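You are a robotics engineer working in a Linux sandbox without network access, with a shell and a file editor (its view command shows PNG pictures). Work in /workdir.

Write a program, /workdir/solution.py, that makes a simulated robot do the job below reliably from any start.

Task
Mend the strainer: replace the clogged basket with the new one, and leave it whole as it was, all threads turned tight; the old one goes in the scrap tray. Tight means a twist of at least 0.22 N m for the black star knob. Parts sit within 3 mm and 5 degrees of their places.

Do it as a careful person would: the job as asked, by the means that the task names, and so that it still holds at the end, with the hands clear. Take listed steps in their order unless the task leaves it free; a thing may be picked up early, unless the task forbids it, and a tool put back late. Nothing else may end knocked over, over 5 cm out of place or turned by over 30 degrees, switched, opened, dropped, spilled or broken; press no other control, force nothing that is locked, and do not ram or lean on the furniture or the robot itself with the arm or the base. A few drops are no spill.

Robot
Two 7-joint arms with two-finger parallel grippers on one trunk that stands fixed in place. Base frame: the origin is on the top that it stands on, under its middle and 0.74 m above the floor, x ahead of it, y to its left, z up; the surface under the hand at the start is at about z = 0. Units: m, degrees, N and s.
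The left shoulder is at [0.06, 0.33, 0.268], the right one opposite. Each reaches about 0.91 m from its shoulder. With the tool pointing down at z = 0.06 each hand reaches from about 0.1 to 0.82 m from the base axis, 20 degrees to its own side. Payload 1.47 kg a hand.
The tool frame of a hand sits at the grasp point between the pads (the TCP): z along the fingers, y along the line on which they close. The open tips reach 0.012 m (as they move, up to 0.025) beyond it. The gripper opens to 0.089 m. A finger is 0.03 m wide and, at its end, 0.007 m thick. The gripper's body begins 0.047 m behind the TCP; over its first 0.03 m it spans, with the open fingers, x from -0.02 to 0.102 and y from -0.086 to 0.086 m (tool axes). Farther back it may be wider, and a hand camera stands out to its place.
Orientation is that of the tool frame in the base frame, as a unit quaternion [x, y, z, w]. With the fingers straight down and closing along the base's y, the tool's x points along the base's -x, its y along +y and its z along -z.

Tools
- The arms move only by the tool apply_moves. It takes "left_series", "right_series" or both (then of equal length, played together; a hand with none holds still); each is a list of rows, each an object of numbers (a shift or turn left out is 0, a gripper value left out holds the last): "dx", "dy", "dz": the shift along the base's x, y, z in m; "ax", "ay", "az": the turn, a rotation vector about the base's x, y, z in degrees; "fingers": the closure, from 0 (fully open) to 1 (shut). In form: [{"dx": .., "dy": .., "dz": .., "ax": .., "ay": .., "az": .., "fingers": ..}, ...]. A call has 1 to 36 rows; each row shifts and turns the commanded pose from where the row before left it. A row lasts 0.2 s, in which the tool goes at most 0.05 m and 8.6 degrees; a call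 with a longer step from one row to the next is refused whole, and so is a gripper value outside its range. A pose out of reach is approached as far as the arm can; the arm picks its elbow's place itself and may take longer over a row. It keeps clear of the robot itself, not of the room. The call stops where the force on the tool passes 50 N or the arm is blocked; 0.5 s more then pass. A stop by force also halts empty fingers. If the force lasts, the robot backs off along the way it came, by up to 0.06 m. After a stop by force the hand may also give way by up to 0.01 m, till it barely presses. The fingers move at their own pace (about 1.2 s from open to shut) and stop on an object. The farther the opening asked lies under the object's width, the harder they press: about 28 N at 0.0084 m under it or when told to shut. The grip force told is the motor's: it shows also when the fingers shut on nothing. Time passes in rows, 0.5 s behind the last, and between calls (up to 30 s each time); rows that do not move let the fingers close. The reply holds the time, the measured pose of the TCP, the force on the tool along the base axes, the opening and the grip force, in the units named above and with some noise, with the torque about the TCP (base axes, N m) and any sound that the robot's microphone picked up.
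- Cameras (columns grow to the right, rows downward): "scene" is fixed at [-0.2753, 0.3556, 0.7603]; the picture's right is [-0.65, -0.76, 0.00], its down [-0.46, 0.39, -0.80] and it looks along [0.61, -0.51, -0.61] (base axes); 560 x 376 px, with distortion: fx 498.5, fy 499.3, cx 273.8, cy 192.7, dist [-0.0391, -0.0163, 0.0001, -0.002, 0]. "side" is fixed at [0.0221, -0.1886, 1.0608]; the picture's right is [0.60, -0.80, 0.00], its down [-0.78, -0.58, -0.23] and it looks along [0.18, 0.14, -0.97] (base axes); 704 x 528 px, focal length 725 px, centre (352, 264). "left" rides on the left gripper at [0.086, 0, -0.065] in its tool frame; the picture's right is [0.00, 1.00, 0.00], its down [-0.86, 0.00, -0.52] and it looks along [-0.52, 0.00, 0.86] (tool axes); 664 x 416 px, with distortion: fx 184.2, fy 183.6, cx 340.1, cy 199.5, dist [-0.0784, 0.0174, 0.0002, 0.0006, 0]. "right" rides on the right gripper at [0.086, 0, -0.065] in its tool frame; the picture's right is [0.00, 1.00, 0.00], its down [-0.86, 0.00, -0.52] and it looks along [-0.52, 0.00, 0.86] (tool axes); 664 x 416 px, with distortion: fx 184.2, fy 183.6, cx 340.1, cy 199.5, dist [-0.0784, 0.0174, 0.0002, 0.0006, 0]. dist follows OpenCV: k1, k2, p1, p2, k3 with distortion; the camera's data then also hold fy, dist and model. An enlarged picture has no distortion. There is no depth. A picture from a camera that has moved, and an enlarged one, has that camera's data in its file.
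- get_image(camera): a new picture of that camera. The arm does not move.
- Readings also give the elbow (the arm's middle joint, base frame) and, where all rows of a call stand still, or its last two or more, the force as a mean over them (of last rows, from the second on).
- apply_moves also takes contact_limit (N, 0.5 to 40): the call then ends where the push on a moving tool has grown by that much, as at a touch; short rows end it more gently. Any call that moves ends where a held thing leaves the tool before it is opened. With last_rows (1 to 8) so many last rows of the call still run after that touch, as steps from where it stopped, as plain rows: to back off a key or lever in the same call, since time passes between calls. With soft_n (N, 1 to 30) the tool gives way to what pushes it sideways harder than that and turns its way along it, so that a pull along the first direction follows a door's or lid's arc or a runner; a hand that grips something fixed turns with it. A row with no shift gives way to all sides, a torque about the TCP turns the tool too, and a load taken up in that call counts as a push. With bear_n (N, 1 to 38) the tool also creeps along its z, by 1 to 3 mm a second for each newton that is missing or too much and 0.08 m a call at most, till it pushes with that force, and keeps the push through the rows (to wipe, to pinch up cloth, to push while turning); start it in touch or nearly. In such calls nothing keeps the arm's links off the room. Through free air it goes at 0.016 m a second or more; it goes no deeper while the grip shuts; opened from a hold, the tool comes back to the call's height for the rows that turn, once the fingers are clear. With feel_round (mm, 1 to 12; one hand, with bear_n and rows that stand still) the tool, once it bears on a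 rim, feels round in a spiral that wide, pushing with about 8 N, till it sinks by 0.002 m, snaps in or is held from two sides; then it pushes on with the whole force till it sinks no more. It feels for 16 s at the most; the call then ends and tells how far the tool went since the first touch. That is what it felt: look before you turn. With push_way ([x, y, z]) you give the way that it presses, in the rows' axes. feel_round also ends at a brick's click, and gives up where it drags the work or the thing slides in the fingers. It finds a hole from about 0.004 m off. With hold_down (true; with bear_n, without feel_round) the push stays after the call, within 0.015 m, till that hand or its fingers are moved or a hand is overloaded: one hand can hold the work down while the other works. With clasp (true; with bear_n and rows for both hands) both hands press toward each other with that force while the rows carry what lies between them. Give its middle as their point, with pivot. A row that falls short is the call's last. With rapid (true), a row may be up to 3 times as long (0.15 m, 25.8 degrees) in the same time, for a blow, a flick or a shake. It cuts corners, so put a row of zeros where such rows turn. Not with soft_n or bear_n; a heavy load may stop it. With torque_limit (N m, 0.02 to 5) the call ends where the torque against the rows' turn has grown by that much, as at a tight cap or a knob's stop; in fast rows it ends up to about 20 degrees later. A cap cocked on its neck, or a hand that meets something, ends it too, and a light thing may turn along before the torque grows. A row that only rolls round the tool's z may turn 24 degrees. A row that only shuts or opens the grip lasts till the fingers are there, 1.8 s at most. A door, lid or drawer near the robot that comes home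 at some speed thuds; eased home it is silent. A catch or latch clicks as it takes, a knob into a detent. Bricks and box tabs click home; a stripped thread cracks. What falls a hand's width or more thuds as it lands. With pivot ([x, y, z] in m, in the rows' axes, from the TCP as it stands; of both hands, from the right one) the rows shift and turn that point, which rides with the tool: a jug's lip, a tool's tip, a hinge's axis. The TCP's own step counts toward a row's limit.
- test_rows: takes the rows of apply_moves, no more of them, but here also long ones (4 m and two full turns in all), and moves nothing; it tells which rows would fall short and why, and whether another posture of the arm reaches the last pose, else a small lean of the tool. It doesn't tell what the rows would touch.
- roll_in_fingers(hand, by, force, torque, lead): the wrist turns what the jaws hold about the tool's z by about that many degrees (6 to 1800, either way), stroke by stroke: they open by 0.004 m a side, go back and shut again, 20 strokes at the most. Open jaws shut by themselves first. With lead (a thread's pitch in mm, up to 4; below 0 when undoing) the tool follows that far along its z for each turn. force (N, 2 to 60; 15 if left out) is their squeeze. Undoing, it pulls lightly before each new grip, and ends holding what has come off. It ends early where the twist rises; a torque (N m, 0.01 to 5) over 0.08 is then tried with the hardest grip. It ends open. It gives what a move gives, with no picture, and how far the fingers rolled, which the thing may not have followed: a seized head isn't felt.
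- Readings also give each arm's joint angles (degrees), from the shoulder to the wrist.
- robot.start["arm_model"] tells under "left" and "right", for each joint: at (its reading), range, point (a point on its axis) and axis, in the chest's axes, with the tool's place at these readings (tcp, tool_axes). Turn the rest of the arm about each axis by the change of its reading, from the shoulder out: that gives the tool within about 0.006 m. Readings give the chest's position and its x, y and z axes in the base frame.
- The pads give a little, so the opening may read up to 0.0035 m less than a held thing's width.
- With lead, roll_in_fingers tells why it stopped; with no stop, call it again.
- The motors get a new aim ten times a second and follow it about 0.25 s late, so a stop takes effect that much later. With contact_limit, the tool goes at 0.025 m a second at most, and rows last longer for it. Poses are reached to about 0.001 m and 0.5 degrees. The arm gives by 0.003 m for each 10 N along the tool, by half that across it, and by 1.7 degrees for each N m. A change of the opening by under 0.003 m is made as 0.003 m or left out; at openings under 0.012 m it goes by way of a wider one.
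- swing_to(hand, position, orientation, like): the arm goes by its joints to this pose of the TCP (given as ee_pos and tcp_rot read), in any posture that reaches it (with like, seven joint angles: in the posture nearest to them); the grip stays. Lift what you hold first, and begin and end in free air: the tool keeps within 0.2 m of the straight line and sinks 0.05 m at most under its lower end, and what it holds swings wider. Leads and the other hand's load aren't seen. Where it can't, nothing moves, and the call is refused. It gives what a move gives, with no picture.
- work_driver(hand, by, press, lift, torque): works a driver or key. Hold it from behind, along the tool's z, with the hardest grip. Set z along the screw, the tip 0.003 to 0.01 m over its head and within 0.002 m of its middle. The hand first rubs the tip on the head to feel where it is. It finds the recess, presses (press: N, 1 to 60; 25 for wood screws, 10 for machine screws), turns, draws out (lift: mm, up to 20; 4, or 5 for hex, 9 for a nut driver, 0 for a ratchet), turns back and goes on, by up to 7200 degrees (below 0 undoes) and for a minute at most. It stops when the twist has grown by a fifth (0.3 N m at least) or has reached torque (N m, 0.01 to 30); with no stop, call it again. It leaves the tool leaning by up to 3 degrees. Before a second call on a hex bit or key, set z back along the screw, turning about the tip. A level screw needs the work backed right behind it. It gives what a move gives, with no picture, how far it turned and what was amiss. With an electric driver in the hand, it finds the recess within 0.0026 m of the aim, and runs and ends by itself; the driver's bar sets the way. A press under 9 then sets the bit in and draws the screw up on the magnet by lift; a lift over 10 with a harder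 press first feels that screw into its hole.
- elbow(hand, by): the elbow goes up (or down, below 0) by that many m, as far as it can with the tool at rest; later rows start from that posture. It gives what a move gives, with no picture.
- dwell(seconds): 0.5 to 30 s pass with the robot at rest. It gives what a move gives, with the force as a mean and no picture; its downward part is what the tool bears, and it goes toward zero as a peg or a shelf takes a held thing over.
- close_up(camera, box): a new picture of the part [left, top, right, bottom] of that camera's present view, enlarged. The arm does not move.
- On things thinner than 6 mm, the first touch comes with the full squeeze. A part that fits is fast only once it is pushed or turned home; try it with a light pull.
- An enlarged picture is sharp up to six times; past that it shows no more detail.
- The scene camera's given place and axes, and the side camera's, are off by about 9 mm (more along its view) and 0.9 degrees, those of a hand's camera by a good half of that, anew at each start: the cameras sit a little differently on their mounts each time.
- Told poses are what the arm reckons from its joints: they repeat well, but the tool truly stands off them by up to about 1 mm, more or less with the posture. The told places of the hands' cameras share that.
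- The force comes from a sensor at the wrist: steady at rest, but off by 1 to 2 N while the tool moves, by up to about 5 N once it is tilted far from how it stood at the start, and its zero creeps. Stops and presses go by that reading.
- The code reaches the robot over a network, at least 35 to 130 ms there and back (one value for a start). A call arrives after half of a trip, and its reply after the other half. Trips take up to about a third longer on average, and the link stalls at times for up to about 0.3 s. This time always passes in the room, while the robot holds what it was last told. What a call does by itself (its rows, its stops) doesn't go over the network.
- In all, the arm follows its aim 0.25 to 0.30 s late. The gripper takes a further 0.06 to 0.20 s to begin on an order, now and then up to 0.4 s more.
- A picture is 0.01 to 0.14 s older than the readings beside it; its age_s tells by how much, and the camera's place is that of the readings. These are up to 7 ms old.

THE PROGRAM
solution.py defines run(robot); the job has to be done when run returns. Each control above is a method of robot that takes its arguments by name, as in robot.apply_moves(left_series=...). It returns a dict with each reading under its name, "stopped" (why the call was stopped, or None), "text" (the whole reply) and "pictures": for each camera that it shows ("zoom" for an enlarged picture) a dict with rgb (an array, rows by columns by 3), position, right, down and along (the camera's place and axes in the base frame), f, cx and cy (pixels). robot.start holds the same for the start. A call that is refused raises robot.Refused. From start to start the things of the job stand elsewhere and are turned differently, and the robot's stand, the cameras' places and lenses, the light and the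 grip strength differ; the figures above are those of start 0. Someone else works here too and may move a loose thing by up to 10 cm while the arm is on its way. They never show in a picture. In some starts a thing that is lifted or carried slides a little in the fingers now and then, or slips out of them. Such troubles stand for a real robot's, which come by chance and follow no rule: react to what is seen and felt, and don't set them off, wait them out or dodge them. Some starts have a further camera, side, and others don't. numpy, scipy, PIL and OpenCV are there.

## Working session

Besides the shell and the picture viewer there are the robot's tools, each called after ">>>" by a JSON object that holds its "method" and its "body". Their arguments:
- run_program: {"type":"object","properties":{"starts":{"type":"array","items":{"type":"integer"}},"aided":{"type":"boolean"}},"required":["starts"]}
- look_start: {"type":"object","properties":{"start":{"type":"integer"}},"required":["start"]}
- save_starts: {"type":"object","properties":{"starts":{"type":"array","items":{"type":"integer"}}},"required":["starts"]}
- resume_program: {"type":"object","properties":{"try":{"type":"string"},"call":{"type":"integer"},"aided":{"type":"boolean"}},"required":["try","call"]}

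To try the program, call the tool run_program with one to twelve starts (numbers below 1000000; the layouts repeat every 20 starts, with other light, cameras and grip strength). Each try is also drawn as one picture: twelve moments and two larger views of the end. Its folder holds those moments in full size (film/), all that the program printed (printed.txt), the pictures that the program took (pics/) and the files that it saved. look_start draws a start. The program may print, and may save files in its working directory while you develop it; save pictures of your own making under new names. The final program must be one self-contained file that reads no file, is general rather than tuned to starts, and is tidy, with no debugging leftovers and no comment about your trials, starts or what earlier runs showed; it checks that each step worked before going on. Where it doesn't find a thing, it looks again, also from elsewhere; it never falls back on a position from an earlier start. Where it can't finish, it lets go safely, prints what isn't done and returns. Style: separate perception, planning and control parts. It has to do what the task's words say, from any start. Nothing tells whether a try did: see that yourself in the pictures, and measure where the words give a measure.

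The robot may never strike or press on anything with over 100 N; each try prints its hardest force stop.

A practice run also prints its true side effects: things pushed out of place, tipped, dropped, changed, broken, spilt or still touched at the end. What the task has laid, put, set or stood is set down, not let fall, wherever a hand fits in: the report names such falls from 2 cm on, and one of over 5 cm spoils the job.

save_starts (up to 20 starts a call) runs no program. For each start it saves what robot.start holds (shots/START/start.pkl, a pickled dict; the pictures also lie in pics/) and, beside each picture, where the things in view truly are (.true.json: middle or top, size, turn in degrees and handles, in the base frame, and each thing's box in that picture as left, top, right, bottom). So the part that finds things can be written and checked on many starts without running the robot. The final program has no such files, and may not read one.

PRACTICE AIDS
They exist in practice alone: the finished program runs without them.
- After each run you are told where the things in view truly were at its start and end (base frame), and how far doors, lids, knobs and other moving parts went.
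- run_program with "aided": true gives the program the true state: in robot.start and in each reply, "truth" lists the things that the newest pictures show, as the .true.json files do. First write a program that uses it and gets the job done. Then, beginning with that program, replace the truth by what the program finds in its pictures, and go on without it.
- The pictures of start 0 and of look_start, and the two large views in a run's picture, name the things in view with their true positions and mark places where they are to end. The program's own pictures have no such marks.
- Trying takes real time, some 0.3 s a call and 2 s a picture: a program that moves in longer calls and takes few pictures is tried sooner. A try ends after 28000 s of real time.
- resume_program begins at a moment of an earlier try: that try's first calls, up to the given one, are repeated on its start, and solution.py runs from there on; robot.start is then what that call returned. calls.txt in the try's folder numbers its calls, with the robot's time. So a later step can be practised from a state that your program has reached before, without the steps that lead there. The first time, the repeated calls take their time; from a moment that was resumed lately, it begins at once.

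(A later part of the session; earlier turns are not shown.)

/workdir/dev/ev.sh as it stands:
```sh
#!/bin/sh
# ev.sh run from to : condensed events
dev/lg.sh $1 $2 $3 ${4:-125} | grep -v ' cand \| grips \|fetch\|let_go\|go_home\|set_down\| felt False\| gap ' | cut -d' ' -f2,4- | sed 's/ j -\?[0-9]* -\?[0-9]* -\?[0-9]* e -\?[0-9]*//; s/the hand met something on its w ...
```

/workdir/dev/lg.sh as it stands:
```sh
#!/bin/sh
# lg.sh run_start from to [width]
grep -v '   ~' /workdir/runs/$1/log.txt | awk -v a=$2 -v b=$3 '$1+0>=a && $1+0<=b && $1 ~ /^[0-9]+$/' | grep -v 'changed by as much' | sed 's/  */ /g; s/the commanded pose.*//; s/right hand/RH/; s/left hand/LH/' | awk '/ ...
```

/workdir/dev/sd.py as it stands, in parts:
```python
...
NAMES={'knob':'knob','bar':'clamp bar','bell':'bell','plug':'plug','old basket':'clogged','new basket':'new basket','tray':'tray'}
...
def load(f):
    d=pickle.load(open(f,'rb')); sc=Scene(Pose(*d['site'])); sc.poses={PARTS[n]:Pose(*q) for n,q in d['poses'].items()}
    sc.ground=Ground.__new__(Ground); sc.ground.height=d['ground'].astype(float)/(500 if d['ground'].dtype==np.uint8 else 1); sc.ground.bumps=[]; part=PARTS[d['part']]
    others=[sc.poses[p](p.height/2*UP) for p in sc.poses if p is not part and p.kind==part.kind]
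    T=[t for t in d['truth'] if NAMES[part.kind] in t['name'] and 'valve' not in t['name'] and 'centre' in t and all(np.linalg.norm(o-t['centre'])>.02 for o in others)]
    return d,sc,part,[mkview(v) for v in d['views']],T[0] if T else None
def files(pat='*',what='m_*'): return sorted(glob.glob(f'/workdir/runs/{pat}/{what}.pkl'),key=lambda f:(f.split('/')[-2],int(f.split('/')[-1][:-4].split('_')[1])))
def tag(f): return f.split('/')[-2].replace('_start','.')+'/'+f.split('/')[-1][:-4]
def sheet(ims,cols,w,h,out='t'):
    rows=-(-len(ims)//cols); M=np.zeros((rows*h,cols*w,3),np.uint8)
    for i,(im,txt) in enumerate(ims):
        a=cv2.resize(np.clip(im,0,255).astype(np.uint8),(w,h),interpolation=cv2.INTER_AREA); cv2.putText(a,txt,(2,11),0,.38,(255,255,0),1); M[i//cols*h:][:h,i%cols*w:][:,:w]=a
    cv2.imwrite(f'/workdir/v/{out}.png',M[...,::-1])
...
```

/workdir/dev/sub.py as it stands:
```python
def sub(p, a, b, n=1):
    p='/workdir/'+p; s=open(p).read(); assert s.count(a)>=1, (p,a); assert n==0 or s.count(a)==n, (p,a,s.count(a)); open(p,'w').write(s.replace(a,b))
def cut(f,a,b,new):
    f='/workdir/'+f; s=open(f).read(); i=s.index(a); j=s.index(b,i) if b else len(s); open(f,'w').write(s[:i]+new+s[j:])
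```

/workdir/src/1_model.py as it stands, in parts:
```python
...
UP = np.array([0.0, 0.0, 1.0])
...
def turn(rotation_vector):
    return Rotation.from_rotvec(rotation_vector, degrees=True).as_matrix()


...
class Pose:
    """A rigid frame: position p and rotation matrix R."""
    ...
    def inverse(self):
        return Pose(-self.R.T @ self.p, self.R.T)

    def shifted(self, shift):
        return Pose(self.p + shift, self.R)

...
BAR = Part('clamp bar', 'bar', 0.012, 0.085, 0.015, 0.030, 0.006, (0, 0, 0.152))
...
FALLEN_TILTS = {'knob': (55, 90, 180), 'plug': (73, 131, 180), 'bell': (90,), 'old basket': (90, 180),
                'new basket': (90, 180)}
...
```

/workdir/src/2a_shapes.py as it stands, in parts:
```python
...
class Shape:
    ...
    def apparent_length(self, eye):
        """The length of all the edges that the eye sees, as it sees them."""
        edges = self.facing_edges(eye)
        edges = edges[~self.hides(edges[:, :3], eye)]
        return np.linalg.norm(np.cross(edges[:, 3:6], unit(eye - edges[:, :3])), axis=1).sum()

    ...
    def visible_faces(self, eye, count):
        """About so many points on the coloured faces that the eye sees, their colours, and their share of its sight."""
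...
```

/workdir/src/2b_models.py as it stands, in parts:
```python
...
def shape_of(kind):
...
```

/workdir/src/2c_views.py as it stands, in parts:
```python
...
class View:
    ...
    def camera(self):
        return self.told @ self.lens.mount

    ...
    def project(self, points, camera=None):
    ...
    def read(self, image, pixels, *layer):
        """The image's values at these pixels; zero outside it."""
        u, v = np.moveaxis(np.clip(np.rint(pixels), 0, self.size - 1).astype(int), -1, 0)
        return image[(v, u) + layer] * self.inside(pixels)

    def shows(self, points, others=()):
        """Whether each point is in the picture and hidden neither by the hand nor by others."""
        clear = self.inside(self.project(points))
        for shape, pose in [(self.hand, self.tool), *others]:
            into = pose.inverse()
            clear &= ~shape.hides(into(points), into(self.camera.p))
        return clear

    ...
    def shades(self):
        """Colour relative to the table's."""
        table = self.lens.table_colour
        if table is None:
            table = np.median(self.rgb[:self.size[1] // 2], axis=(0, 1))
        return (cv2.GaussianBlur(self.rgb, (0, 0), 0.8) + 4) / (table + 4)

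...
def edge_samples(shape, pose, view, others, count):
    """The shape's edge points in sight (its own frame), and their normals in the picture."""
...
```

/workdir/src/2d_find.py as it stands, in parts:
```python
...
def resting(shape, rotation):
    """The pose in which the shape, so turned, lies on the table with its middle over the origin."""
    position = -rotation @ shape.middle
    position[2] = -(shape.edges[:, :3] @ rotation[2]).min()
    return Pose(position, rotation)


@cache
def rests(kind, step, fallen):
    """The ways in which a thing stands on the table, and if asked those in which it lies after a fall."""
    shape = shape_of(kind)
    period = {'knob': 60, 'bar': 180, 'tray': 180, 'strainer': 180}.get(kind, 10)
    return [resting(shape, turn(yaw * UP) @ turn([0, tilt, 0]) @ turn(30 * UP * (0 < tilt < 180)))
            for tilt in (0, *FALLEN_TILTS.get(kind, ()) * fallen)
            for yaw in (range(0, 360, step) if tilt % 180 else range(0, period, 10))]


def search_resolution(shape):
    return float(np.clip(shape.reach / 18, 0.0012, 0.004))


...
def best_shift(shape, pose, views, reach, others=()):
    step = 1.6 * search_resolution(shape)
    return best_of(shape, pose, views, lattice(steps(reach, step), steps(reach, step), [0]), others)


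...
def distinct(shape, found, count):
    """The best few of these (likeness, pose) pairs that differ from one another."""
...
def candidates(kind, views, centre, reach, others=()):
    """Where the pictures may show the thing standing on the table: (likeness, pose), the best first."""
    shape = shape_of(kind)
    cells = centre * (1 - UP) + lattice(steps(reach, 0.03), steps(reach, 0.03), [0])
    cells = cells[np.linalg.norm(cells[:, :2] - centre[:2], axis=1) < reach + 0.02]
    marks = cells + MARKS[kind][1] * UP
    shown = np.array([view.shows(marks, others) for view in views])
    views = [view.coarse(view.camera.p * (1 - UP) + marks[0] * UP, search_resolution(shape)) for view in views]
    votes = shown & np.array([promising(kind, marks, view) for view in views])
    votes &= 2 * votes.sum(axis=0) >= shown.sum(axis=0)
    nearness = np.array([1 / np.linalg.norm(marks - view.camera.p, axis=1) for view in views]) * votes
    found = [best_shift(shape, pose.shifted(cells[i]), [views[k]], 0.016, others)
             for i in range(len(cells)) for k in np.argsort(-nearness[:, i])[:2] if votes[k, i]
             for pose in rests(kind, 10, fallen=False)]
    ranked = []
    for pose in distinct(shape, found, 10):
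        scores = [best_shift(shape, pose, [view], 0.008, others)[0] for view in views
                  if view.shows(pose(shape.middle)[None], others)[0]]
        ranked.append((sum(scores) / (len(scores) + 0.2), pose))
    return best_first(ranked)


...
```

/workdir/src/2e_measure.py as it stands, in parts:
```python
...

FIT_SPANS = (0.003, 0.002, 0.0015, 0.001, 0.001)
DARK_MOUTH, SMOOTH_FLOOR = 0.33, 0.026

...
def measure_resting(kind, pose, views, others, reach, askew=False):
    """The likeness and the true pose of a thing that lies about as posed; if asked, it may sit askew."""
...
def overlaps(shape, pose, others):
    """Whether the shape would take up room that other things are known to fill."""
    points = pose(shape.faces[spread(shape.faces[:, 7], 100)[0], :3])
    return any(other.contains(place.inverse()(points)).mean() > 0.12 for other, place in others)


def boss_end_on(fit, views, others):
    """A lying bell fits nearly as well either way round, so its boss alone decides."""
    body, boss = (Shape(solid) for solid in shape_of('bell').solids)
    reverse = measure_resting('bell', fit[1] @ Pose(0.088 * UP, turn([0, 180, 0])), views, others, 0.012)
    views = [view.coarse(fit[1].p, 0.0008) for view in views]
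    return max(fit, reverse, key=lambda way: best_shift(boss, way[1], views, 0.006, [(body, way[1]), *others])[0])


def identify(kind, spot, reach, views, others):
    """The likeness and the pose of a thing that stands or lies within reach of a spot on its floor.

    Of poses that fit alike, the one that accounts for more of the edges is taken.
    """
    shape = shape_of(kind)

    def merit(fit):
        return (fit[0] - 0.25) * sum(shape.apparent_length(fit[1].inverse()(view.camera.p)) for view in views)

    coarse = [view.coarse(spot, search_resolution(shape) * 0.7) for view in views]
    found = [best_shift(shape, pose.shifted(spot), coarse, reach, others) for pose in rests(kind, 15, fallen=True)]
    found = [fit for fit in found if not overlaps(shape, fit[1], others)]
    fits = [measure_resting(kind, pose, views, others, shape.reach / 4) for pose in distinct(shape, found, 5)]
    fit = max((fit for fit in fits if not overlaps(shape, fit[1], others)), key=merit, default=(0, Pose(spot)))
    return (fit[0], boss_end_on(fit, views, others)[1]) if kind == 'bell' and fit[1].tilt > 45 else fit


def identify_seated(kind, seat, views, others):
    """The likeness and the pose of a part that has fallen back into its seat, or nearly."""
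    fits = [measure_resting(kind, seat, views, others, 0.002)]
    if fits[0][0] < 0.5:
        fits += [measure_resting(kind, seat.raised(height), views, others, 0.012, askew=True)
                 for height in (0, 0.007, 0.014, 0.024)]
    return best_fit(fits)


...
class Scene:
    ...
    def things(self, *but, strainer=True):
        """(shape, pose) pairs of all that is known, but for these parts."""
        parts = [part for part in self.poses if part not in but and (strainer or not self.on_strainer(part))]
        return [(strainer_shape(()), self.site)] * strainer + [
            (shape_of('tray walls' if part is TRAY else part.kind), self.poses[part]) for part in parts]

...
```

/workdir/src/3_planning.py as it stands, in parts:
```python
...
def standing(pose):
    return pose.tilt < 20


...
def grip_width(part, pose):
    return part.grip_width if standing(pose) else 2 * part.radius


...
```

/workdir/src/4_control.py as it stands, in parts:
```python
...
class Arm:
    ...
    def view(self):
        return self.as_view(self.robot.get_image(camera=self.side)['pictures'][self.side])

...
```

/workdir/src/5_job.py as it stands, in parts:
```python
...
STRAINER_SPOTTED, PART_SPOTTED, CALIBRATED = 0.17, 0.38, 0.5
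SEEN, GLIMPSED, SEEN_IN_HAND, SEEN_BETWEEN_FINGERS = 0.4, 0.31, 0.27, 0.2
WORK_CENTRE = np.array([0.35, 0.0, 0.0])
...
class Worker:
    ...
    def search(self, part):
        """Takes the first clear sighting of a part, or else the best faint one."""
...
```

```bash
cd /workdir; cp -r src keep/src_027; cat > /tmp/ed.py <<'E'
exec(open('/workdir/dev/sub.py').read())
sub('src/2d_find.py','''def rests(kind, step, fallen):
    """The ways in which a thing stands on the table, and if asked those in which it lies after a fall."""
    shape = shape_of(kind)
    period = {'knob': 60, 'bar': 180, 'tray': 180, 'strainer': 180}.get(kind, 10)
    return [resting(shape, turn(yaw * UP) @ turn([0, tilt, 0]) @ turn(30 * UP * (0 < tilt < 180)))
            for tilt in (0, *FALLEN_TILTS.get(kind, ()) * fallen)
            for yaw in (range(0, 360, step) if tilt % 180 else range(0, period, 10))]
''','''def rests(kind, tilts=(0,)):
    """The ways in which a thing rests on the table with its axis at one of these tilts."""
    shape = shape_of(kind)
    period = {'knob': 60, 'bar': 180, 'tray': 180, 'strainer': 180}.get(kind, 10)
    return [resting(shape, turn(yaw * UP) @ turn([0, tilt, 0]) @ turn(30 * UP * (kind == 'knob' and 0 < tilt < 180)))
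            for tilt in tilts for yaw in (range(0, 360, 15) if tilt % 180 else range(0, period, 10))]
''')
sub('src/2d_find.py','rests(kind, 10, fallen=False)','rests(kind)')
cut('src/2e_measure.py','def identify(kind, spot','def identify_seated','''def likeliest_rest(kind, tilts, spot, reach, views, others, askew=False):
    """The likeness and the pose of a thing that rests at one of these tilts within reach of a spot on its floor.

    Of poses that fit alike, the one that accounts for more of the edges is taken.
    """
    shape = shape_of(kind)

    def merit(fit):
        return (fit[0] - 0.25) * sum(shape.apparent_length(fit[1].inverse()(view.camera.p)) for view in views)

    coarse = [view.coarse(spot, search_resolution(shape) * 0.7) for view in views]
    found = [best_shift(shape, pose.shifted(spot), coarse, reach, others) for pose in rests(kind, tilts)]
    found = [fit for fit in found if not overlaps(shape, fit[1], others)]
    fits = [measure_resting(kind, pose, views, others, shape.reach / 4, askew) for pose in distinct(shape, found, 5)]
    return max((fit for fit in fits if not overlaps(shape, fit[1], others)), key=merit, default=(0, Pose(spot)))


def identify(kind, spot, reach, views, others):
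    """The likeness and the pose of a thing near a spot: standing, lying or, if that fits far better, propped up."""
    shape = shape_of(kind)
    fit = likeliest_rest(kind, (0, *FALLEN_TILTS.get(kind, ())), spot, reach, views, others)
    if HINTED < fit[0] < PLAIN:
        spot = fit[1](shape.middle) * (1 - UP) + spot * UP
        tilts = PROPPED_TILTS[:2] if kind == 'bar' else PROPPED_TILTS
        propped = likeliest_rest(kind, tilts, spot, shape.reach / 2, views, others, askew=True)
        if propped[0] > max(fit[0] + 0.13, SEEN):
            fit = propped
    return (fit[0], boss_end_on(fit, views, others)[1]) if kind == 'bell' and fit[1].tilt > 45 else fit


''')
sub('src/2e_measure.py','''FIT_SPANS = (0.003, 0.002, 0.0015, 0.001, 0.001)
''','''HINTED, GLIMPSED, SEEN, PLAIN = 0.2, 0.31, 0.4, 0.5
FIT_SPANS = (0.003, 0.002, 0.0015, 0.001, 0.001)
PROPPED_TILTS = (15, 40, 65, 90, 115, 140, 165)
''')
sub('src/2e_measure.py','if fits[0][0] < 0.5:','if fits[0][0] < PLAIN:')
sub('src/5_job.py','SEEN, GLIMPSED, SEEN_IN_HAND, SEEN_BETWEEN_FINGERS = 0.4, 0.31, 0.27, 0.2','SEEN_IN_HAND, SEEN_BETWEEN_FINGERS = 0.27, 0.2')
sub('src/3_planning.py','return part.grip_width if standing(pose) else 2 * part.radius','return part.grip_width if standing(pose) or part is BAR else 2 * part.radius')
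E
cat dev/sub.py; python3 /tmp/ed.py; sed -n '/def identify(/,/def measure_held/p' src/2e_measure.py
```

```text
def sub(p, a, b, n=1):
    p='/workdir/'+p; s=open(p).read(); assert s.count(a)>=1, (p,a); assert n==0 or s.count(a)==n, (p,a,s.count(a)); open(p,'w').write(s.replace(a,b))
def cut(f,a,b,new):
    f='/workdir/'+f; s=open(f).read(); i=s.index(a); j=s.index(b,i) if b else len(s); open(f,'w').write(s[:i]+new+s[j:])
def identify(kind, spot, reach, views, others):
    """The likeness and the pose of a thing near a spot: standing, lying or, if that fits far better, propped up."""
    shape = shape_of(kind)
    fit = likeliest_rest(kind, (0, *FALLEN_TILTS.get(kind, ())), spot, reach, views, others)
    if HINTED < fit[0] < PLAIN:
        spot = fit[1](shape.middle) * (1 - UP) + spot * UP
        tilts = PROPPED_TILTS[:2] if kind == 'bar' else PROPPED_TILTS
        propped = likeliest_rest(kind, tilts, spot, shape.reach / 2, views, others, askew=True)
        if propped[0] > max(fit[0] + 0.13, SEEN):
            fit = propped
    return (fit[0], boss_end_on(fit, views, others)[1]) if kind == 'bell' and fit[1].tilt > 45 else fit


def identify_seated(kind, seat, views, others):
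    """The likeness and the pose of a part that has fallen back into its seat, or nearly."""
    fits = [measure_resting(kind, seat, views, others, 0.002)]
    if fits[0][0] < PLAIN:
        fits += [measure_resting(kind, seat.raised(height), views, others, 0.012, askew=True)
                 for height in (0, 0.007, 0.014, 0.024)]
    return best_fit(fits)


def measure_held(kind, held, view, others):
```

```bash
cd /workdir; cat > /tmp/c.py <<'E'
exec(open('/workdir/dev/sd.py').read())
half=int(sys.argv[1]); import re
for f in files('02[1-6]_*','m_*_id')[::-1][half::2]:
    try: d,sc,part,V,T=load(f)
    except Exception as e: continue
    n=int(f.split('_')[-2]); line=[l for l in open(os.path.dirname(f)+'/log.txt') if l.split()[0]==str(n) and 'identify' in l]
    s0=float(re.search(r's (\d\.\d\d|-\d\.\d\d)',line[0]).group(1))
    if not .15<s0<.56: continue
    calls=[]; lr=likeliest_rest
    def likeliest_rest(*a,**k): r=lr(*a,**k); calls.append(r); return r
    s2,q=identify(part.kind,np.array(d['pose'][0]),d['reach'],V,sc.things(part)); likeliest_rest=lr
    s,p=calls[0]
    TT=[t for t in d['truth'] if NAMES[part.kind] in t['name'] and 'valve' not in t['name'] and 'centre' in t]
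    def e(p):
        if not TT: return 'none'
        t=min(TT,key=lambda t:np.linalg.norm(p(part.height/2*UP)-t['centre'])); return f"e{np.linalg.norm(p(part.height/2*UP)-t['centre'])*1000:.0f}/T{t['tilt']}"
    print('CH' if s2!=s else '--',tag(f),part.kind,len(V),f'{s:.2f} t{p.tilt:.0f} {e(p)} -> {calls[-1][0]:.2f} t{calls[-1][1].tilt:.0f} {e(calls[-1][1])}',flush=True)
E
(OMP_NUM_THREADS=1 timeout 1500 python3 /tmp/c.py 0 > /tmp/c0.txt 2>&1 &  OMP_NUM_THREADS=1 timeout 1500 python3 /tmp/c.py 1 > /tmp/c1.txt 2>&1; wait); cat /tmp/c0.txt /tmp/c1.txt | wc -l; cat /tmp/c0.txt /tmp/c1.txt | sort | grep -v '^--'
```

```text
Still running in the background as job /tmp/bash_jobs.1000/217221c30ab1 (pid 10484).
```

```bash
cat /tmp/bash_jobs.1000/217221c30ab1/stdout; echo; cat /tmp/c0.txt /tmp/c1.txt | sort | grep '^--' | grep -v ' e[0-3]/T.* -> ' | awk '{for(i=1;i<=NF;i++) if($i=="->"){ if ($(i+1)>0.33) print }}' | head -30
```

```text
342
CH 023.501/m_1060_id knob 2 0.36 t0 e10/T0 -> 0.59 t3 e2/T0
CH 023.501/m_758_id knob 2 0.34 t0 e10/T0 -> 0.56 t2 e1/T0
CH 023.511/m_1453_id knob 2 0.27 t90 e224/T0 -> 0.42 t89 e223/T0
CH 023.513/m_771_id new basket 2 0.33 t89 e10/T71 -> 0.51 t68 e2/T71
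CH 023.513/m_791_id new basket 3 0.27 t89 e10/T71 -> 0.58 t71 e1/T71
CH 023.513/m_882_id new basket 3 0.25 t89 e10/T71 -> 0.57 t71 e1/T71
CH 024.500/m_1049_id new basket 3 0.21 t89 e22/T69 -> 0.63 t68 e3/T69
CH 024.500/m_1223_id new basket 2 0.27 t93 e12/T69 -> 0.63 t70 e1/T69
CH 024.500/m_1251_id new basket 3 0.24 t89 e11/T69 -> 0.63 t69 e2/T69
CH 024.500/m_1326_id new basket 2 0.26 t88 e12/T69 -> 0.51 t67 e1/T69
CH 024.500/m_602_id new basket 3 0.23 t90 e10/T69 -> 0.63 t69 e1/T69
CH 024.500/m_861_id new basket 2 0.30 t91 e22/T69 -> 0.71 t69 e2/T69
CH 024.500/m_891_id new basket 3 0.25 t89 e16/T69 -> 0.68 t69 e2/T69
CH 024.500/m_926_id new basket 2 0.27 t91 e22/T69 -> 0.65 t69 e2/T69
CH 024.506/m_548_id bell 2 0.46 t87 e22/T90 -> 0.73 t90 e1/T90
CH 024.525/m_1016_id bell 2 0.38 t89 e22/T90 -> 0.53 t90 e1/T90
CH 026.549/m_629_id plug 2 0.33 t0 e7/T45 -> 0.70 t43 e2/T45
CH 026.549/m_672_id plug 3 0.37 t66 e4/T45 -> 0.71 t45 e1/T45

-- 023.501/m_1151_id knob 2 0.39 t0 e10/T0 -> 0.50 t8 e3/T0
-- 023.501/m_1273_id knob 2 0.39 t0 e10/T0 -> 0.47 t10 e4/T0
-- 023.501/m_1337_id knob 2 0.42 t0 e10/T0 -> 0.50 t7 e3/T0
-- 023.501/m_993_id knob 3 0.55 t89 e189/T0 -> 0.55 t89 e189/T0
-- 023.504/m_289_id bell 2 0.46 t87 e22/T90 -> 0.46 t88 e22/T90
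-- 023.504/m_311_id bell 2 0.49 t89 e21/T90 -> 0.49 t89 e21/T90
-- 023.505/m_408_id knob 2 0.51 t53 e502/T0 -> 0.51 t53 e502/T0
-- 023.505/m_525_id bell 2 0.21 t95 e748/T90 -> 0.38 t86 e747/T90
-- 023.505/m_574_id bell 2 0.41 t86 e743/T90 -> 0.40 t86 e744/T90
-- 023.505/m_743_id bell 2 0.35 t90 e744/T90 -> 0.38 t90 e741/T90
-- 023.506/m_1168_id plug 2 0.39 t180 e92/T0 -> 0.40 t167 e94/T0
-- 023.506/m_335_id bar 2 0.54 t0 e22/T15 -> 0.54 t0 e22/T15
-- 023.510/m_582_id new basket 2 0.49 t0 e376/T91 -> 0.45 t15 e370/T91
-- 023.510/m_615_id new basket 2 0.49 t0 e409/T91 -> 0.47 t13 e403/T91
-- 023.511/m_1115_id knob 2 0.47 t89 e213/T0 -> 0.54 t89 e222/T0
-- 023.511/m_771_id knob 2 0.38 t90 e219/T0 -> 0.39 t89 e220/T0
-- 023.511/m_862_id knob 2 0.45 t89 e220/T0 -> 0.45 t89 e221/T0
-- 023.518/m_963_id knob 2 0.33 t89 e469/T0 -> 0.39 t89 e457/T0
-- 024.500/m_1379_id new basket 2 0.23 t89 e11/T69 -> 0.40 t63 e2/T69
-- 024.500/m_577_id new basket 2 0.45 t0 e220/T69 -> 0.50 t13 e228/T69
-- 024.500/m_612_id new basket 2 0.51 t0 e220/T69 -> 0.51 t0 e220/T69
-- 024.500/m_637_id new basket 2 0.51 t0 e221/T69 -> 0.51 t0 e221/T69
-- 024.506/m_788_id new basket 2 0.52 t0 e105/T180 -> 0.52 t0 e105/T180
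-- 024.513/m_594_id new basket 2 0.53 t0 e521/T90 -> 0.53 t0 e521/T90
-- 024.525/m_912_id bell 2 0.51 t88 e21/T89 -> 0.51 t88 e21/T89
-- 024.537/m_357_id new basket 2 0.50 t0 e319/T90 -> 0.50 t14 e326/T90
-- 024.537/m_432_id new basket 2 0.49 t0 e262/T90 -> 0.45 t14 e270/T90
-- 024.537/m_461_id new basket 2 0.48 t0 e262/T90 -> 0.48 t14 e271/T90
-- 026.549/m_172_id knob 2 0.42 t85 e591/T0 -> 0.42 t85 e592/T0
```

```bash
cd /workdir; cat > /tmp/a.py <<'E'
exec(open('/workdir/dev/sd.py').read())
ims=[]
for r,n in (('023_start510',582),('024_start500',577),('024_start506',788),('024_start513',594),('024_start537',357),('024_start537',432),('026_start549',172),('023_start511',1453),('023_start506',1168),('023_start505',408),('023_start505',574),('023_start501',993)):
    d,sc,part,V,T=load(f'runs/{r}/m_{n}_id.pkl'); others=sc.things(part)
    s,q=identify(part.kind,np.array(d['pose'][0]),d['reach'],V,others); print(r,n,round(s,2),q.p,round(q.tilt),T and T['centre'])
    v=V[-1]; im=v.rgb.copy(); p,_=edge_samples(shape_of(part.kind),q,v,others,150)
    for u in v.project(q(p)): cv2.circle(im,tuple(int(c) for c in u),2,(0,255,0),-1)
    ims.append((im,f'{r} {n} {s:.2f}'))
sheet(ims,4,332,208)
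E
OMP_NUM_THREADS=1 timeout 300 python3 /tmp/a.py; dev/ev.sh 026_start549 140 200 150
```

```text
023_start510 582 0.49 [0.54  0.152 0.   ] 0 [0.429, -0.207, 0.023]
024_start500 577 0.45 [ 0.252  0.058 -0.   ] 0 [0.188, -0.153, 0.034]
024_start506 788 0.52 [ 0.291  0.063 -0.   ] 0 [0.372, 0.13, 0.036]
024_start513 594 0.53 [ 0.619 -0.211 -0.   ] 0 [1.044, 0.09, 0.023]
024_start537 357 0.5 [ 0.42   0.131 -0.   ] 0 [0.609, -0.126, 0.023]
024_start537 432 0.49 [ 0.46   0.089 -0.   ] 0 [0.609, -0.126, 0.023]
026_start549 172 0.42 [0.592 0.539 0.016] 85 [0.33, 0.02, 0.011]
023_start511 1453 0.42 [ 0.171 -0.08   0.021] 89 [0.158, 0.269, 0.016]
023_start506 1168 0.39 [0.145 0.181 0.035] 180 [0.207, 0.113, 0.018]
023_start505 408 0.51 [ 0.484 -0.444  0.009] 53 [0.679, 0.299, 0.016]
023_start505 574 0.41 [0.124 0.654 0.039] 95 [0.227, 0.616, -0.704]
023_start501 993 0.55 [ 0.307 -0.424  0.017] 89 [0.305, -0.224, 0.021]
143 at left [0.3298 0.0215 0.0677] yaw 45 lean -0 cost 0.0
144 rest knob 0.34 [0.3299 0.0189 0. ] yaw 40 tilt 0 err [-0.1 -1.1 0. ] ttilt 0
144 !! Lost the first knob 
147 search first knob
151 at left [0.3288 0.0197 0.3002] yaw -49 lean 0 cost 0.0
152 new [[0.327, 0.023], [0.563, 0.545], [0.258, -0.264]] truth [([0.21, -0.036, 0.175], 0), ([0.33, 0.02, 0.011], 0)]
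156 at left [0.3272 0.0228 0.3 ] yaw -119 lean -0 cost 0.1
161 at left [0.3276 0.0226 0.3005] yaw 21 lean -1 cost 0.1
162 identify knob 3s 0.38 [0.3308 0.0199 0.0002] yaw 40 tilt 0 err [ 0.8 -0.1 0.2] ttilt 0
166 at left [0.5635 0.465 0.3001] yaw -47 lean 0 cost 2.1
171 at left [0.5628 0.425 0.3005] yaw 93 lean -0 cost 3.2
172 identify knob 2s 0.42 [0.5916 0.5391 0.016 ] yaw 171 tilt 85 err [261.6 530.1 6. ] ttilt 0
172 take_off second knob
172 unscrew second knob
177 at left [ 0.2094 -0.0361 0.2328] yaw 150 lean 0 cost 0.0
178 rest knob 0.61 [ 0.2089 -0.0368 0.164 ] yaw 90 tilt 0 err [-1.1 -0.8 0. ] ttilt 0
182 at left [ 0.2095 -0.0359 0.2328] yaw 151 lean 0 cost 0.0
184 rest knob 0.61 [ 0.2097 -0.0368 0.1641] yaw 90 tilt 0 err [-0.3 -0.8 0.1] ttilt 0
185 stroke [-210. 240.]
```

View /workdir/v/t.png

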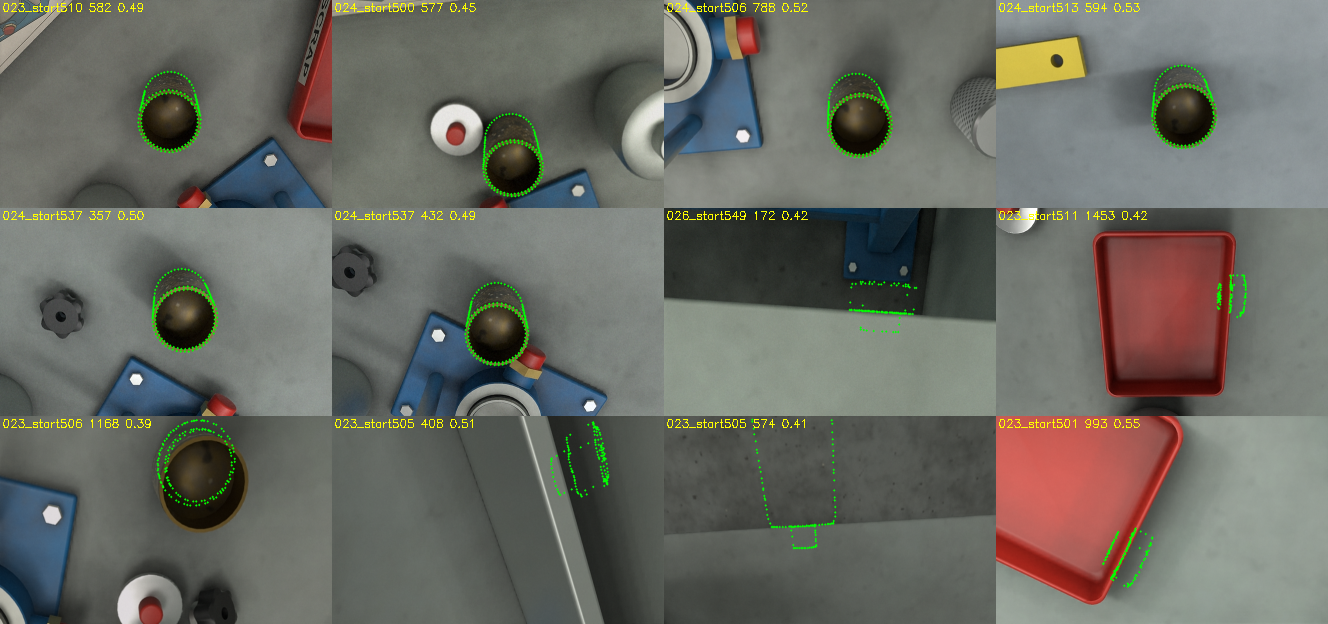

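```bash
cd /workdir; cat > /tmp/c.py <<'E'
exec(open('/workdir/dev/sd.py').read())
half=int(sys.argv[1]); import re; out={}
for f in files('02[1-6]_*','m_*_id')[::-1][half::2]:
    try: d,sc,part,V,T=load(f)
    except Exception as e: continue
    n=int(f.split('_')[-2]); line=[l for l in open(os.path.dirname(f)+'/log.txt') if l.split()[0]==str(n) and 'identify' in l]
    s0=float(re.search(r's (\d\.\d\d|-\d\.\d\d)',line[0]).group(1))
    if not .22<s0: continue
    s,q=identify(part.kind,np.array(d['pose'][0]),d['reach'],V,sc.things(part))
    out[f]=(s,q.p,q.R); pickle.dump(out,open(f'/tmp/fits{half}.pkl','wb'))
E
(OMP_NUM_THREADS=1 timeout 1500 python3 /tmp/c.py 0 > /tmp/c0.txt 2>&1 &  OMP_NUM_THREADS=1 timeout 1500 python3 /tmp/c.py 1 > /tmp/c1.txt 2>&1 & ) ; cat > /tmp/a.py <<'E'
exec(open('/workdir/dev/sd.py').read())
ims=[]
for f in files('02[56]_*','m_*_rest')+['runs/026_start549/m_162_id.pkl']:
    d,sc,part,V,T=load(f); others=sc.things(part)
    if part.kind!='knob' or not T: continue
    s,q=measure_resting('knob',sc.poses[part],V,others,.006)
    if np.linalg.norm(q(.011*UP)-T['centre'])>.004: continue
    for v in V:
        sh=shape_of('knob'); c=v.coarse(q.p,.0005); sp,co,share=sh.visible_faces(q.inverse()(c.camera.p),100); ok=c.shows(q(sp),others); px=c.project(q(sp[ok]))
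        print(tag(f),round(s,2),'colour',c.read(c.colours,px,co[ok]).mean().round(2),'shades',np.percentile(c.read(c.shades.mean(axis=2),px),[10,50,90]),'grain',round(c.grain,4),v.lens.table_colour)
        u=v.project(q(.011*UP)).astype(int); ims.append((v.rgb[max(u[1]-110,0):u[1]+110,max(u[0]-110,0):u[0]+110],f'{tag(f)} {s:.2f}'))
sheet(ims[-12:],6,220,220)
E
OMP_NUM_THREADS=1 timeout 300 python3 /tmp/a.py; grep -h ' rest knob' runs/02[56]_*/log.txt | awk '{print int($5*20)/20}' | sort -n | uniq -c | tr '\n' ' '
```

```text
025.526/m_412_rest 0.4 colour 0.59 shades [0.178 0.544 0.855] grain 0.0084 [125.607 134.    130.527]
026.549/m_144_rest 0.34 colour 0.48 shades [0.258 0.711 0.83 ] grain 0.0039 [132.491 142.    128.978]
026.558/m_173_rest 0.35 colour 0.47 shades [0.244 0.731 0.835] grain 0.0036 [117.497 126.    123.646]
026.558/m_557_rest 0.36 colour 0.48 shades [0.231 0.73  0.818] grain 0.0033 [117.497 126.    123.646]
026.558/m_563_rest 0.41 colour 0.6 shades [0.17  0.657 0.796] grain 0.007 [117.497 126.    123.646]
026.558/m_607_rest 0.4 colour 0.58 shades [0.301 0.695 0.781] grain 0.0047 [117.497 126.    123.646]
026.558/m_612_rest 0.4 colour 0.63 shades [0.276 0.661 0.767] grain 0.0047 [117.497 126.    123.646]
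026.549/m_162_id 0.38 colour 0.94 shades [0.533 0.568 0.594] grain 0.0029 [132.491 142.    128.978]
026.549/m_162_id 0.38 colour 0.24 shades [0.56  0.775 0.816] grain 0.0027 [132.491 142.    128.978]
      1 0       1 0.3       2 0.35       4 0.4       3 0.45       3 0.5      38 0.55     120 0.6     174 0.65      73 0.7       2 0.75 
```

View /workdir/v/t.png

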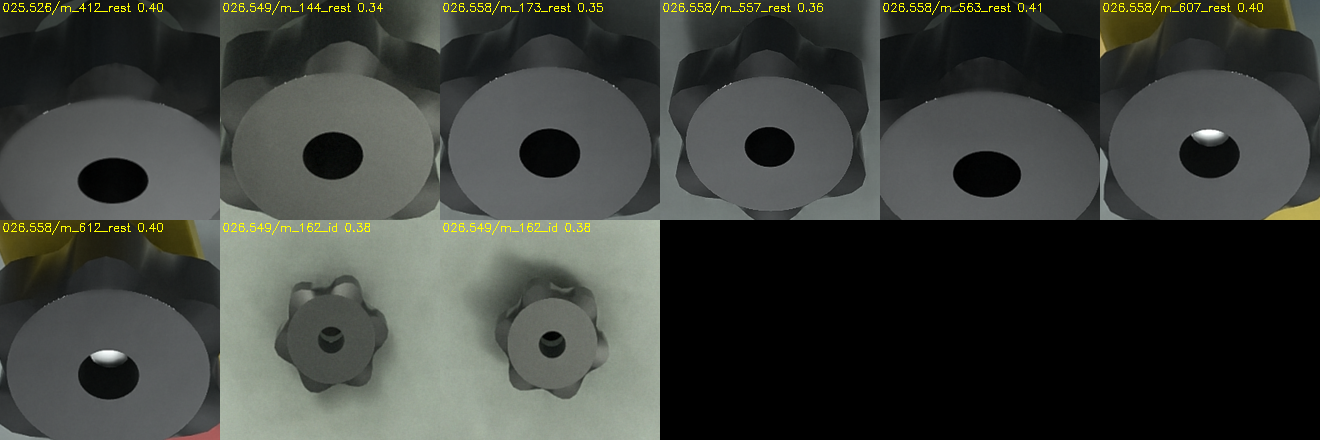

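```bash
cd /workdir; cat > dev/margins.py <<'E'
import sys,glob,re,collections,numpy as np
S=collections.defaultdict(list)
for f in sorted(sum([glob.glob(f'runs/{r}_*/log.txt') for r in sys.argv[1:]],[])):
    L=open(f).read().split('\n')
    for i,l in enumerate(L):
        m=re.search(r' (rest|held|identify) ([a-z ]+?) (?:\d+s )?(-?\d\.\d\d) .*err \[(.*?)\]',l)
        if m:
            e=np.linalg.norm(np.array(m.group(4).split(),float)); k=m.group(1)
            if k=='rest' and 'felt' in L[i-1]: k='between'
            S[k,m.group(2),e<5].append((float(m.group(3)),f[5:8]+'.'+f[14:17]+'/'+l.split()[0]))
        m=re.search(r' calib (\d\.\d\d)',l)
        if m: S['calib','',True].append((float(m.group(1)),f[5:8]+'.'+f[14:17]))
        m=re.search(r' cand ([a-z ]+?) \S+s \[\((-?[\d.]+),',l)
        if m and int(l.split()[0])<30: S['cand',m.group(1),True].append((float(m.group(2)),f[5:8]+'.'+f[14:17]))
for k in sorted(S):
    v=sorted(S[k],reverse=not k[2]); print(k,len(v),'med',v[len(v)//2][0],v[:3])
E
python3 dev/margins.py 021 022 025 026
```

```text
('between', 'bar', np.True_) 96 med 0.88 [(0.77, '026.543/184'), (0.78, '022.416/182'), (0.79, '022.401/183')]
('between', 'bell', np.True_) 98 med 0.61 [(0.4, '021.304/370'), (0.47, '026.554/401'), (0.5, '025.537/410')]
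('between', 'knob', np.True_) 280 med 0.63 [(0.4, '025.526/412'), (0.41, '026.558/563'), (0.48, '026.558/638')]
('between', 'new basket', np.True_) 64 med 0.63 [(0.38, '025.521/358'), (0.43, '026.541/364'), (0.45, '026.541/391')]
('between', 'old basket', np.True_) 75 med 0.73 [(0.38, '021.306/306'), (0.39, '021.312/295'), (0.39, '025.537/297')]
('between', 'plug', np.True_) 98 med 0.57 [(0.26, '021.306/249'), (0.32, '021.317/267'), (0.32, '022.306/254')]
('calib', '', True) 57 med 0.65 [(0.58, '021.304'), (0.58, '022.416'), (0.59, '026.549')]
('cand', 'new basket', True) 96 med 0.51 [(0.28, '025.533'), (0.29, '021.307'), (0.29, '026.548')]
('cand', 'strainer', True) 49 med 0.3 [(0.19, '021.305'), (0.21, '026.543'), (0.21, '026.554')]
('cand', 'tray', True) 96 med 0.68 [(0.42, '021.305'), (0.47, '025.530'), (0.48, '025.533')]
('held', 'bar', np.True_) 94 med 0.84 [(0.69, '026.555/429'), (0.7, '022.415/385'), (0.71, '021.305/384')]
('held', 'bell', np.True_) 97 med 0.62 [(0.48, '021.304/208'), (0.49, '025.530/221'), (0.51, '026.548/219')]
('held', 'knob', np.True_) 188 med 0.57 [(0.35, '026.558/162'), (0.47, '025.522/162'), (0.47, '026.558/569')]
('held', 'new basket', np.False_) 2 med 0.44 [(0.47, '025.521/362'), (0.44, '022.412/338')]
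('held', 'new basket', np.True_) 63 med 0.59 [(0.42, '026.541/369'), (0.43, '026.541/402'), (0.44, '026.541/430')]
('held', 'old basket', np.True_) 62 med 0.79 [(0.43, '021.312/302'), (0.43, '021.313/299'), (0.44, '025.533/296')]
('held', 'plug', np.True_) 93 med 0.44 [(0.33, '022.401/339'), (0.33, '026.547/352'), (0.34, '021.302/334')]
('identify', 'bar', np.True_) 3 med 0.84 [(0.83, '026.555/412'), (0.84, '025.530/395'), (0.87, '022.412/458')]
('identify', 'bell', np.True_) 4 med 0.69 [(0.62, '021.300/419'), (0.62, '025.537/399'), (0.69, '022.306/420')]
('identify', 'knob', np.False_) 1 med 0.42 [(0.42, '026.549/172')]
('identify', 'knob', np.True_) 3 med 0.54 [(0.38, '026.549/162'), (0.54, '026.558/192'), (0.57, '026.554/518')]
('identify', 'new basket', np.True_) 3 med 0.51 [(0.49, '026.549/461'), (0.51, '026.541/496'), (0.61, '021.311/335')]
('identify', 'old basket', np.True_) 1 med 0.64 [(0.64, '021.306/297')]
('identify', 'plug', np.False_) 13 med 0.08 [(0.33, '026.549/629'), (0.26, '026.549/619'), (0.26, '026.549/585')]
('identify', 'plug', np.True_) 6 med 0.93 [(0.36, '026.549/672'), (0.92, '022.306/357'), (0.92, '026.549/335')]
('rest', 'bar', np.False_) 2 med 0.01 [(0.02, '022.412/439'), (0.01, '026.555/394')]
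('rest', 'bar', np.True_) 190 med 0.86 [(0.78, '026.555/440'), (0.79, '021.309/498'), (0.79, '022.401/399')]
('rest', 'bell', np.False_) 3 med 0.1 [(0.1, '022.403/400'), (0.1, '021.300/385'), (0.05, '025.537/375')]
('rest', 'bell', np.True_) 194 med 0.71 [(0.46, '021.304/217'), (0.48, '026.548/341'), (0.52, '021.319/222')]
('rest', 'knob', np.False_) 1 med 0.02 [(0.02, '026.554/501')]
('rest', 'knob', np.True_) 560 med 0.67 [(0.34, '026.549/144'), (0.35, '026.558/173'), (0.36, '026.558/557')]
('rest', 'new basket', np.False_) 2 med 0.01 [(0.02, '026.549/443'), (0.01, '026.541/481')]
('rest', 'new basket', np.True_) 129 med 0.66 [(0.0, '025.500/320'), (0.34, '021.311/316'), (0.37, '022.412/367')]
('rest', 'old basket', np.True_) 136 med 0.82 [(0.35, '022.406/306'), (0.42, '022.412/285'), (0.42, '025.537/291')]
('rest', 'plug', np.False_) 1 med 0.08 [(0.08, '026.558/365')]
('rest', 'plug', np.True_) 191 med 0.8 [(0.58, '021.317/366'), (0.65, '026.541/557'), (0.67, '022.412/384')]
('rest', 'tray', np.True_) 49 med 0.79 [(0.64, '022.406/333'), (0.65, '022.414/329'), (0.65, '026.546/292')]
```

```bash
cd /workdir; grep -h 'cand strainer' runs/02[1256]_*/log.txt | sed 's/.*s \[//' | awk -F'[(,]' '{print $2, $7}' | sort -n | head -12 | tr '\n' ';'; echo; grep -h 'cand strainer' runs/021_start305/log.txt; dev/ev.sh 025_start500 312 345 140; dev/ev.sh 021_start311 310 340 140; dev/ev.sh 022_start412 362 372 140; dev/ev.sh 022_start406 300 312 140; cat > /tmp/a.py <<'E'
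exec(open('/workdir/dev/sd.py').read())
ims=[]
for r,n in (('025_start500',320),('021_start311',316),('022_start412',367),('022_start406',306),('021_start306',249),('021_start317',267)):
    d,sc,part,V,T=load(f'runs/{r}/m_{n}_rest.pkl'); others=sc.things(part)
    s,q=measure_resting(part.kind,Pose(*d['pose']),V,others,.012); print(r,n,round(s,2),q.p,round(q.tilt),T and T['centre'])
    v=V[-1]; im=v.rgb.copy(); p,_=edge_samples(shape_of(part.kind),q,v,others,100)
    for u in v.project(q(p)): cv2.circle(im,tuple(int(c) for c in u),2,(0,255,0),-1)
    sh=shape_of(part.kind); c=v.coarse(q.p,.0005); sp,co,share=sh.visible_faces(q.inverse()(c.camera.p),100); ok=c.shows(q(sp),others); px=c.project(q(sp[ok])); print('  colour',c.read(c.colours,px,co[ok]).mean().round(2),share,ok.mean())
    ims.append((im,f'{r} {n} {s:.2f}'))
sheet(ims,3,440,276)
E
OMP_NUM_THREADS=1 timeout 300 python3 /tmp/a.py
```

```text
0.19 0.15;0.21 0.16;0.21 0.2;0.22 0.12;0.23 0.1;0.24 0.11;0.24 0.23;0.25 0.14;0.25 0.17;0.25 0.17;0.25 0.17;0.25 0.18;
   4    6.3    cand strainer 0.8s [(0.19, [0.363, 0.216], 0), (0.15, [0.367, 0.18], 0), (0.08, [0.333, 0.193], 0)]
313 at left [0.1488 0.0072 0.2204] yaw 0 lean 0 cost 0.1
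314 felt True dz 3.6 [-1.3 0.1 0.1]
319 at left [0.1477 0.0065 0.2207] yaw 0 lean 0 cost 0.0
320 rest new basket 0.00 [0.1493 0.0083 0.0301] yaw -1 tilt 0 err [0.3 1.3 0.1] ttilt 0
320 !! Lost the new basket 
324 search new basket
328 at left [0.1485 0.0062 0.4199] yaw 0 lean 0 cost 0.0
333 at left [0.148 0.0079 0.3006] yaw -145 lean -0 cost 0.6
338 at left [0.1485 0.0077 0.2995] yaw -5 lean 0 cost 0.1
339 seated new basket 0.43 [0.1494 0.0087 0.0297] yaw 134 tilt 0 err [ 0.3 1.5 -0.3] ttilt 0
341 at left [0.1489 0.0083 0.3002] yaw -74 lean -0 cost 0.4
342 hollow 0.053 facing 0.95
342 put_on magnet plug
310 at right [ 0.1599 -0.0291 0.1197] yaw 30 lean 0 cost 0.0
311 rest old basket 0.89 [ 0.1602 -0.029 0.0039] yaw 32 tilt 0 err [ 0.2 0. -0.1] ttilt 0
311 put_on new basket
315 at right [ 0.6655 -0.0397 0.2156] yaw 105 lean -0 cost 2.7
316 rest new basket 0.34 [ 0.6645 -0.0381 -0. ] yaw -0 tilt 0 err [-0.5 1.9 -0. ] ttilt 0
316 !! Lost the new basket 
320 search new basket
324 at right [ 0.5857 -0.0003 0.3 ] yaw 25 lean -0 cost 2.6
325 new [[0.665, -0.056], [0.483, 0.393]] truth [([0.665, -0.04, 0.036], 0)]
329 at right [0.5854 0.0242 0.2996] yaw -46 lean 0 cost 3.7
334 at right [ 0.586 -0.0154 0.3 ] yaw 95 lean -0 cost 2.5
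335 identify new basket 1s 0.61 [ 0.6645 -0.0405 0.0001] yaw -1 tilt 0 err [-0.5 -0.5 0.1] ttilt 0
339 at right [ 0.6647 -0.0398 0.215 ] yaw 105 lean -0 cost 2.7
340 rest new basket 0.66 [ 0.6649 -0.0398 0.0001] yaw -1 tilt 0 err [-0.1 0.2 0.1] ttilt 0
366 at right [0.5022 0.0106 0.2216] yaw 45 lean 0 cost 0.0
367 rest new basket 0.37 [0.5006 0.0107 0.0301] yaw 46 tilt 0 err [-0.4 -0.3 0.1] ttilt 0
367 !! Lost the new basket 
371 search new basket
 [2 short: the arm would meet the other arm]
305 at right [0.1489 0.0063 0.221 ] yaw 91 lean 0 cost 0.6
306 rest old basket 0.35 [0.1491 0.0065 0.03 ] yaw 137 tilt 0 err [ 1.1 -0.5 0. ] ttilt 0
306 !! Lost the clogged basket 
310 search clogged basket
312 at right [0.1492 0.0064 0.3001] yaw 5 lean 0 cost 0.1
025_start500 320 0.42 [0.149 0.008 0.03 ] 0 [0.149, 0.007, 0.066]
  colour 0.0 0.012878758033120373 1.0
021_start311 316 0.41 [ 0.664 -0.038 -0.   ] 0 [0.665, -0.04, 0.036]
  colour nan 0.0 nan
022_start412 367 0.45 [0.501 0.011 0.03 ] 0 [0.501, 0.011, 0.066]
  colour 0.43 0.032376442733641715 1.0
022_start406 306 0.5 [0.149 0.007 0.03 ] 0 [0.148, 0.007, 0.066]
  colour 0.38 0.019187989567321644 1.0
021_start306 249 0.26 [0.147 0.007 0.088] 0 [0.148, 0.007, 0.106]
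  colour 0.42 0.9999996062666577 0.9333333333333333
021_start317 267 0.32 [0.5   0.01  0.088] 0 [0.5, 0.01, 0.106]
  colour 0.45 0.9999996060176537 0.9339622641509434/tmp/a.py:8: RuntimeWarning: Mean of empty slice.
  sh=shape_of(part.kind); c=v.coarse(q.p,.0005); sp,co,share=sh.visible_faces(q.inverse()(c.camera.p),100); ok=c.shows(q(sp),others); px=c.project(q(sp[ok])); print('  colour',c.read(c.colours,px,co[ok]).mean().round(2),share,ok.mean())
numpy/_core/_methods.py:144: RuntimeWarning: invalid value encountered in divide
  ret = ret.dtype.type(ret / rcount)
numpy/_core/_methods.py:144: RuntimeWarning: invalid value encountered in scalar divide
  ret = ret.dtype.type(ret / rcount)
```

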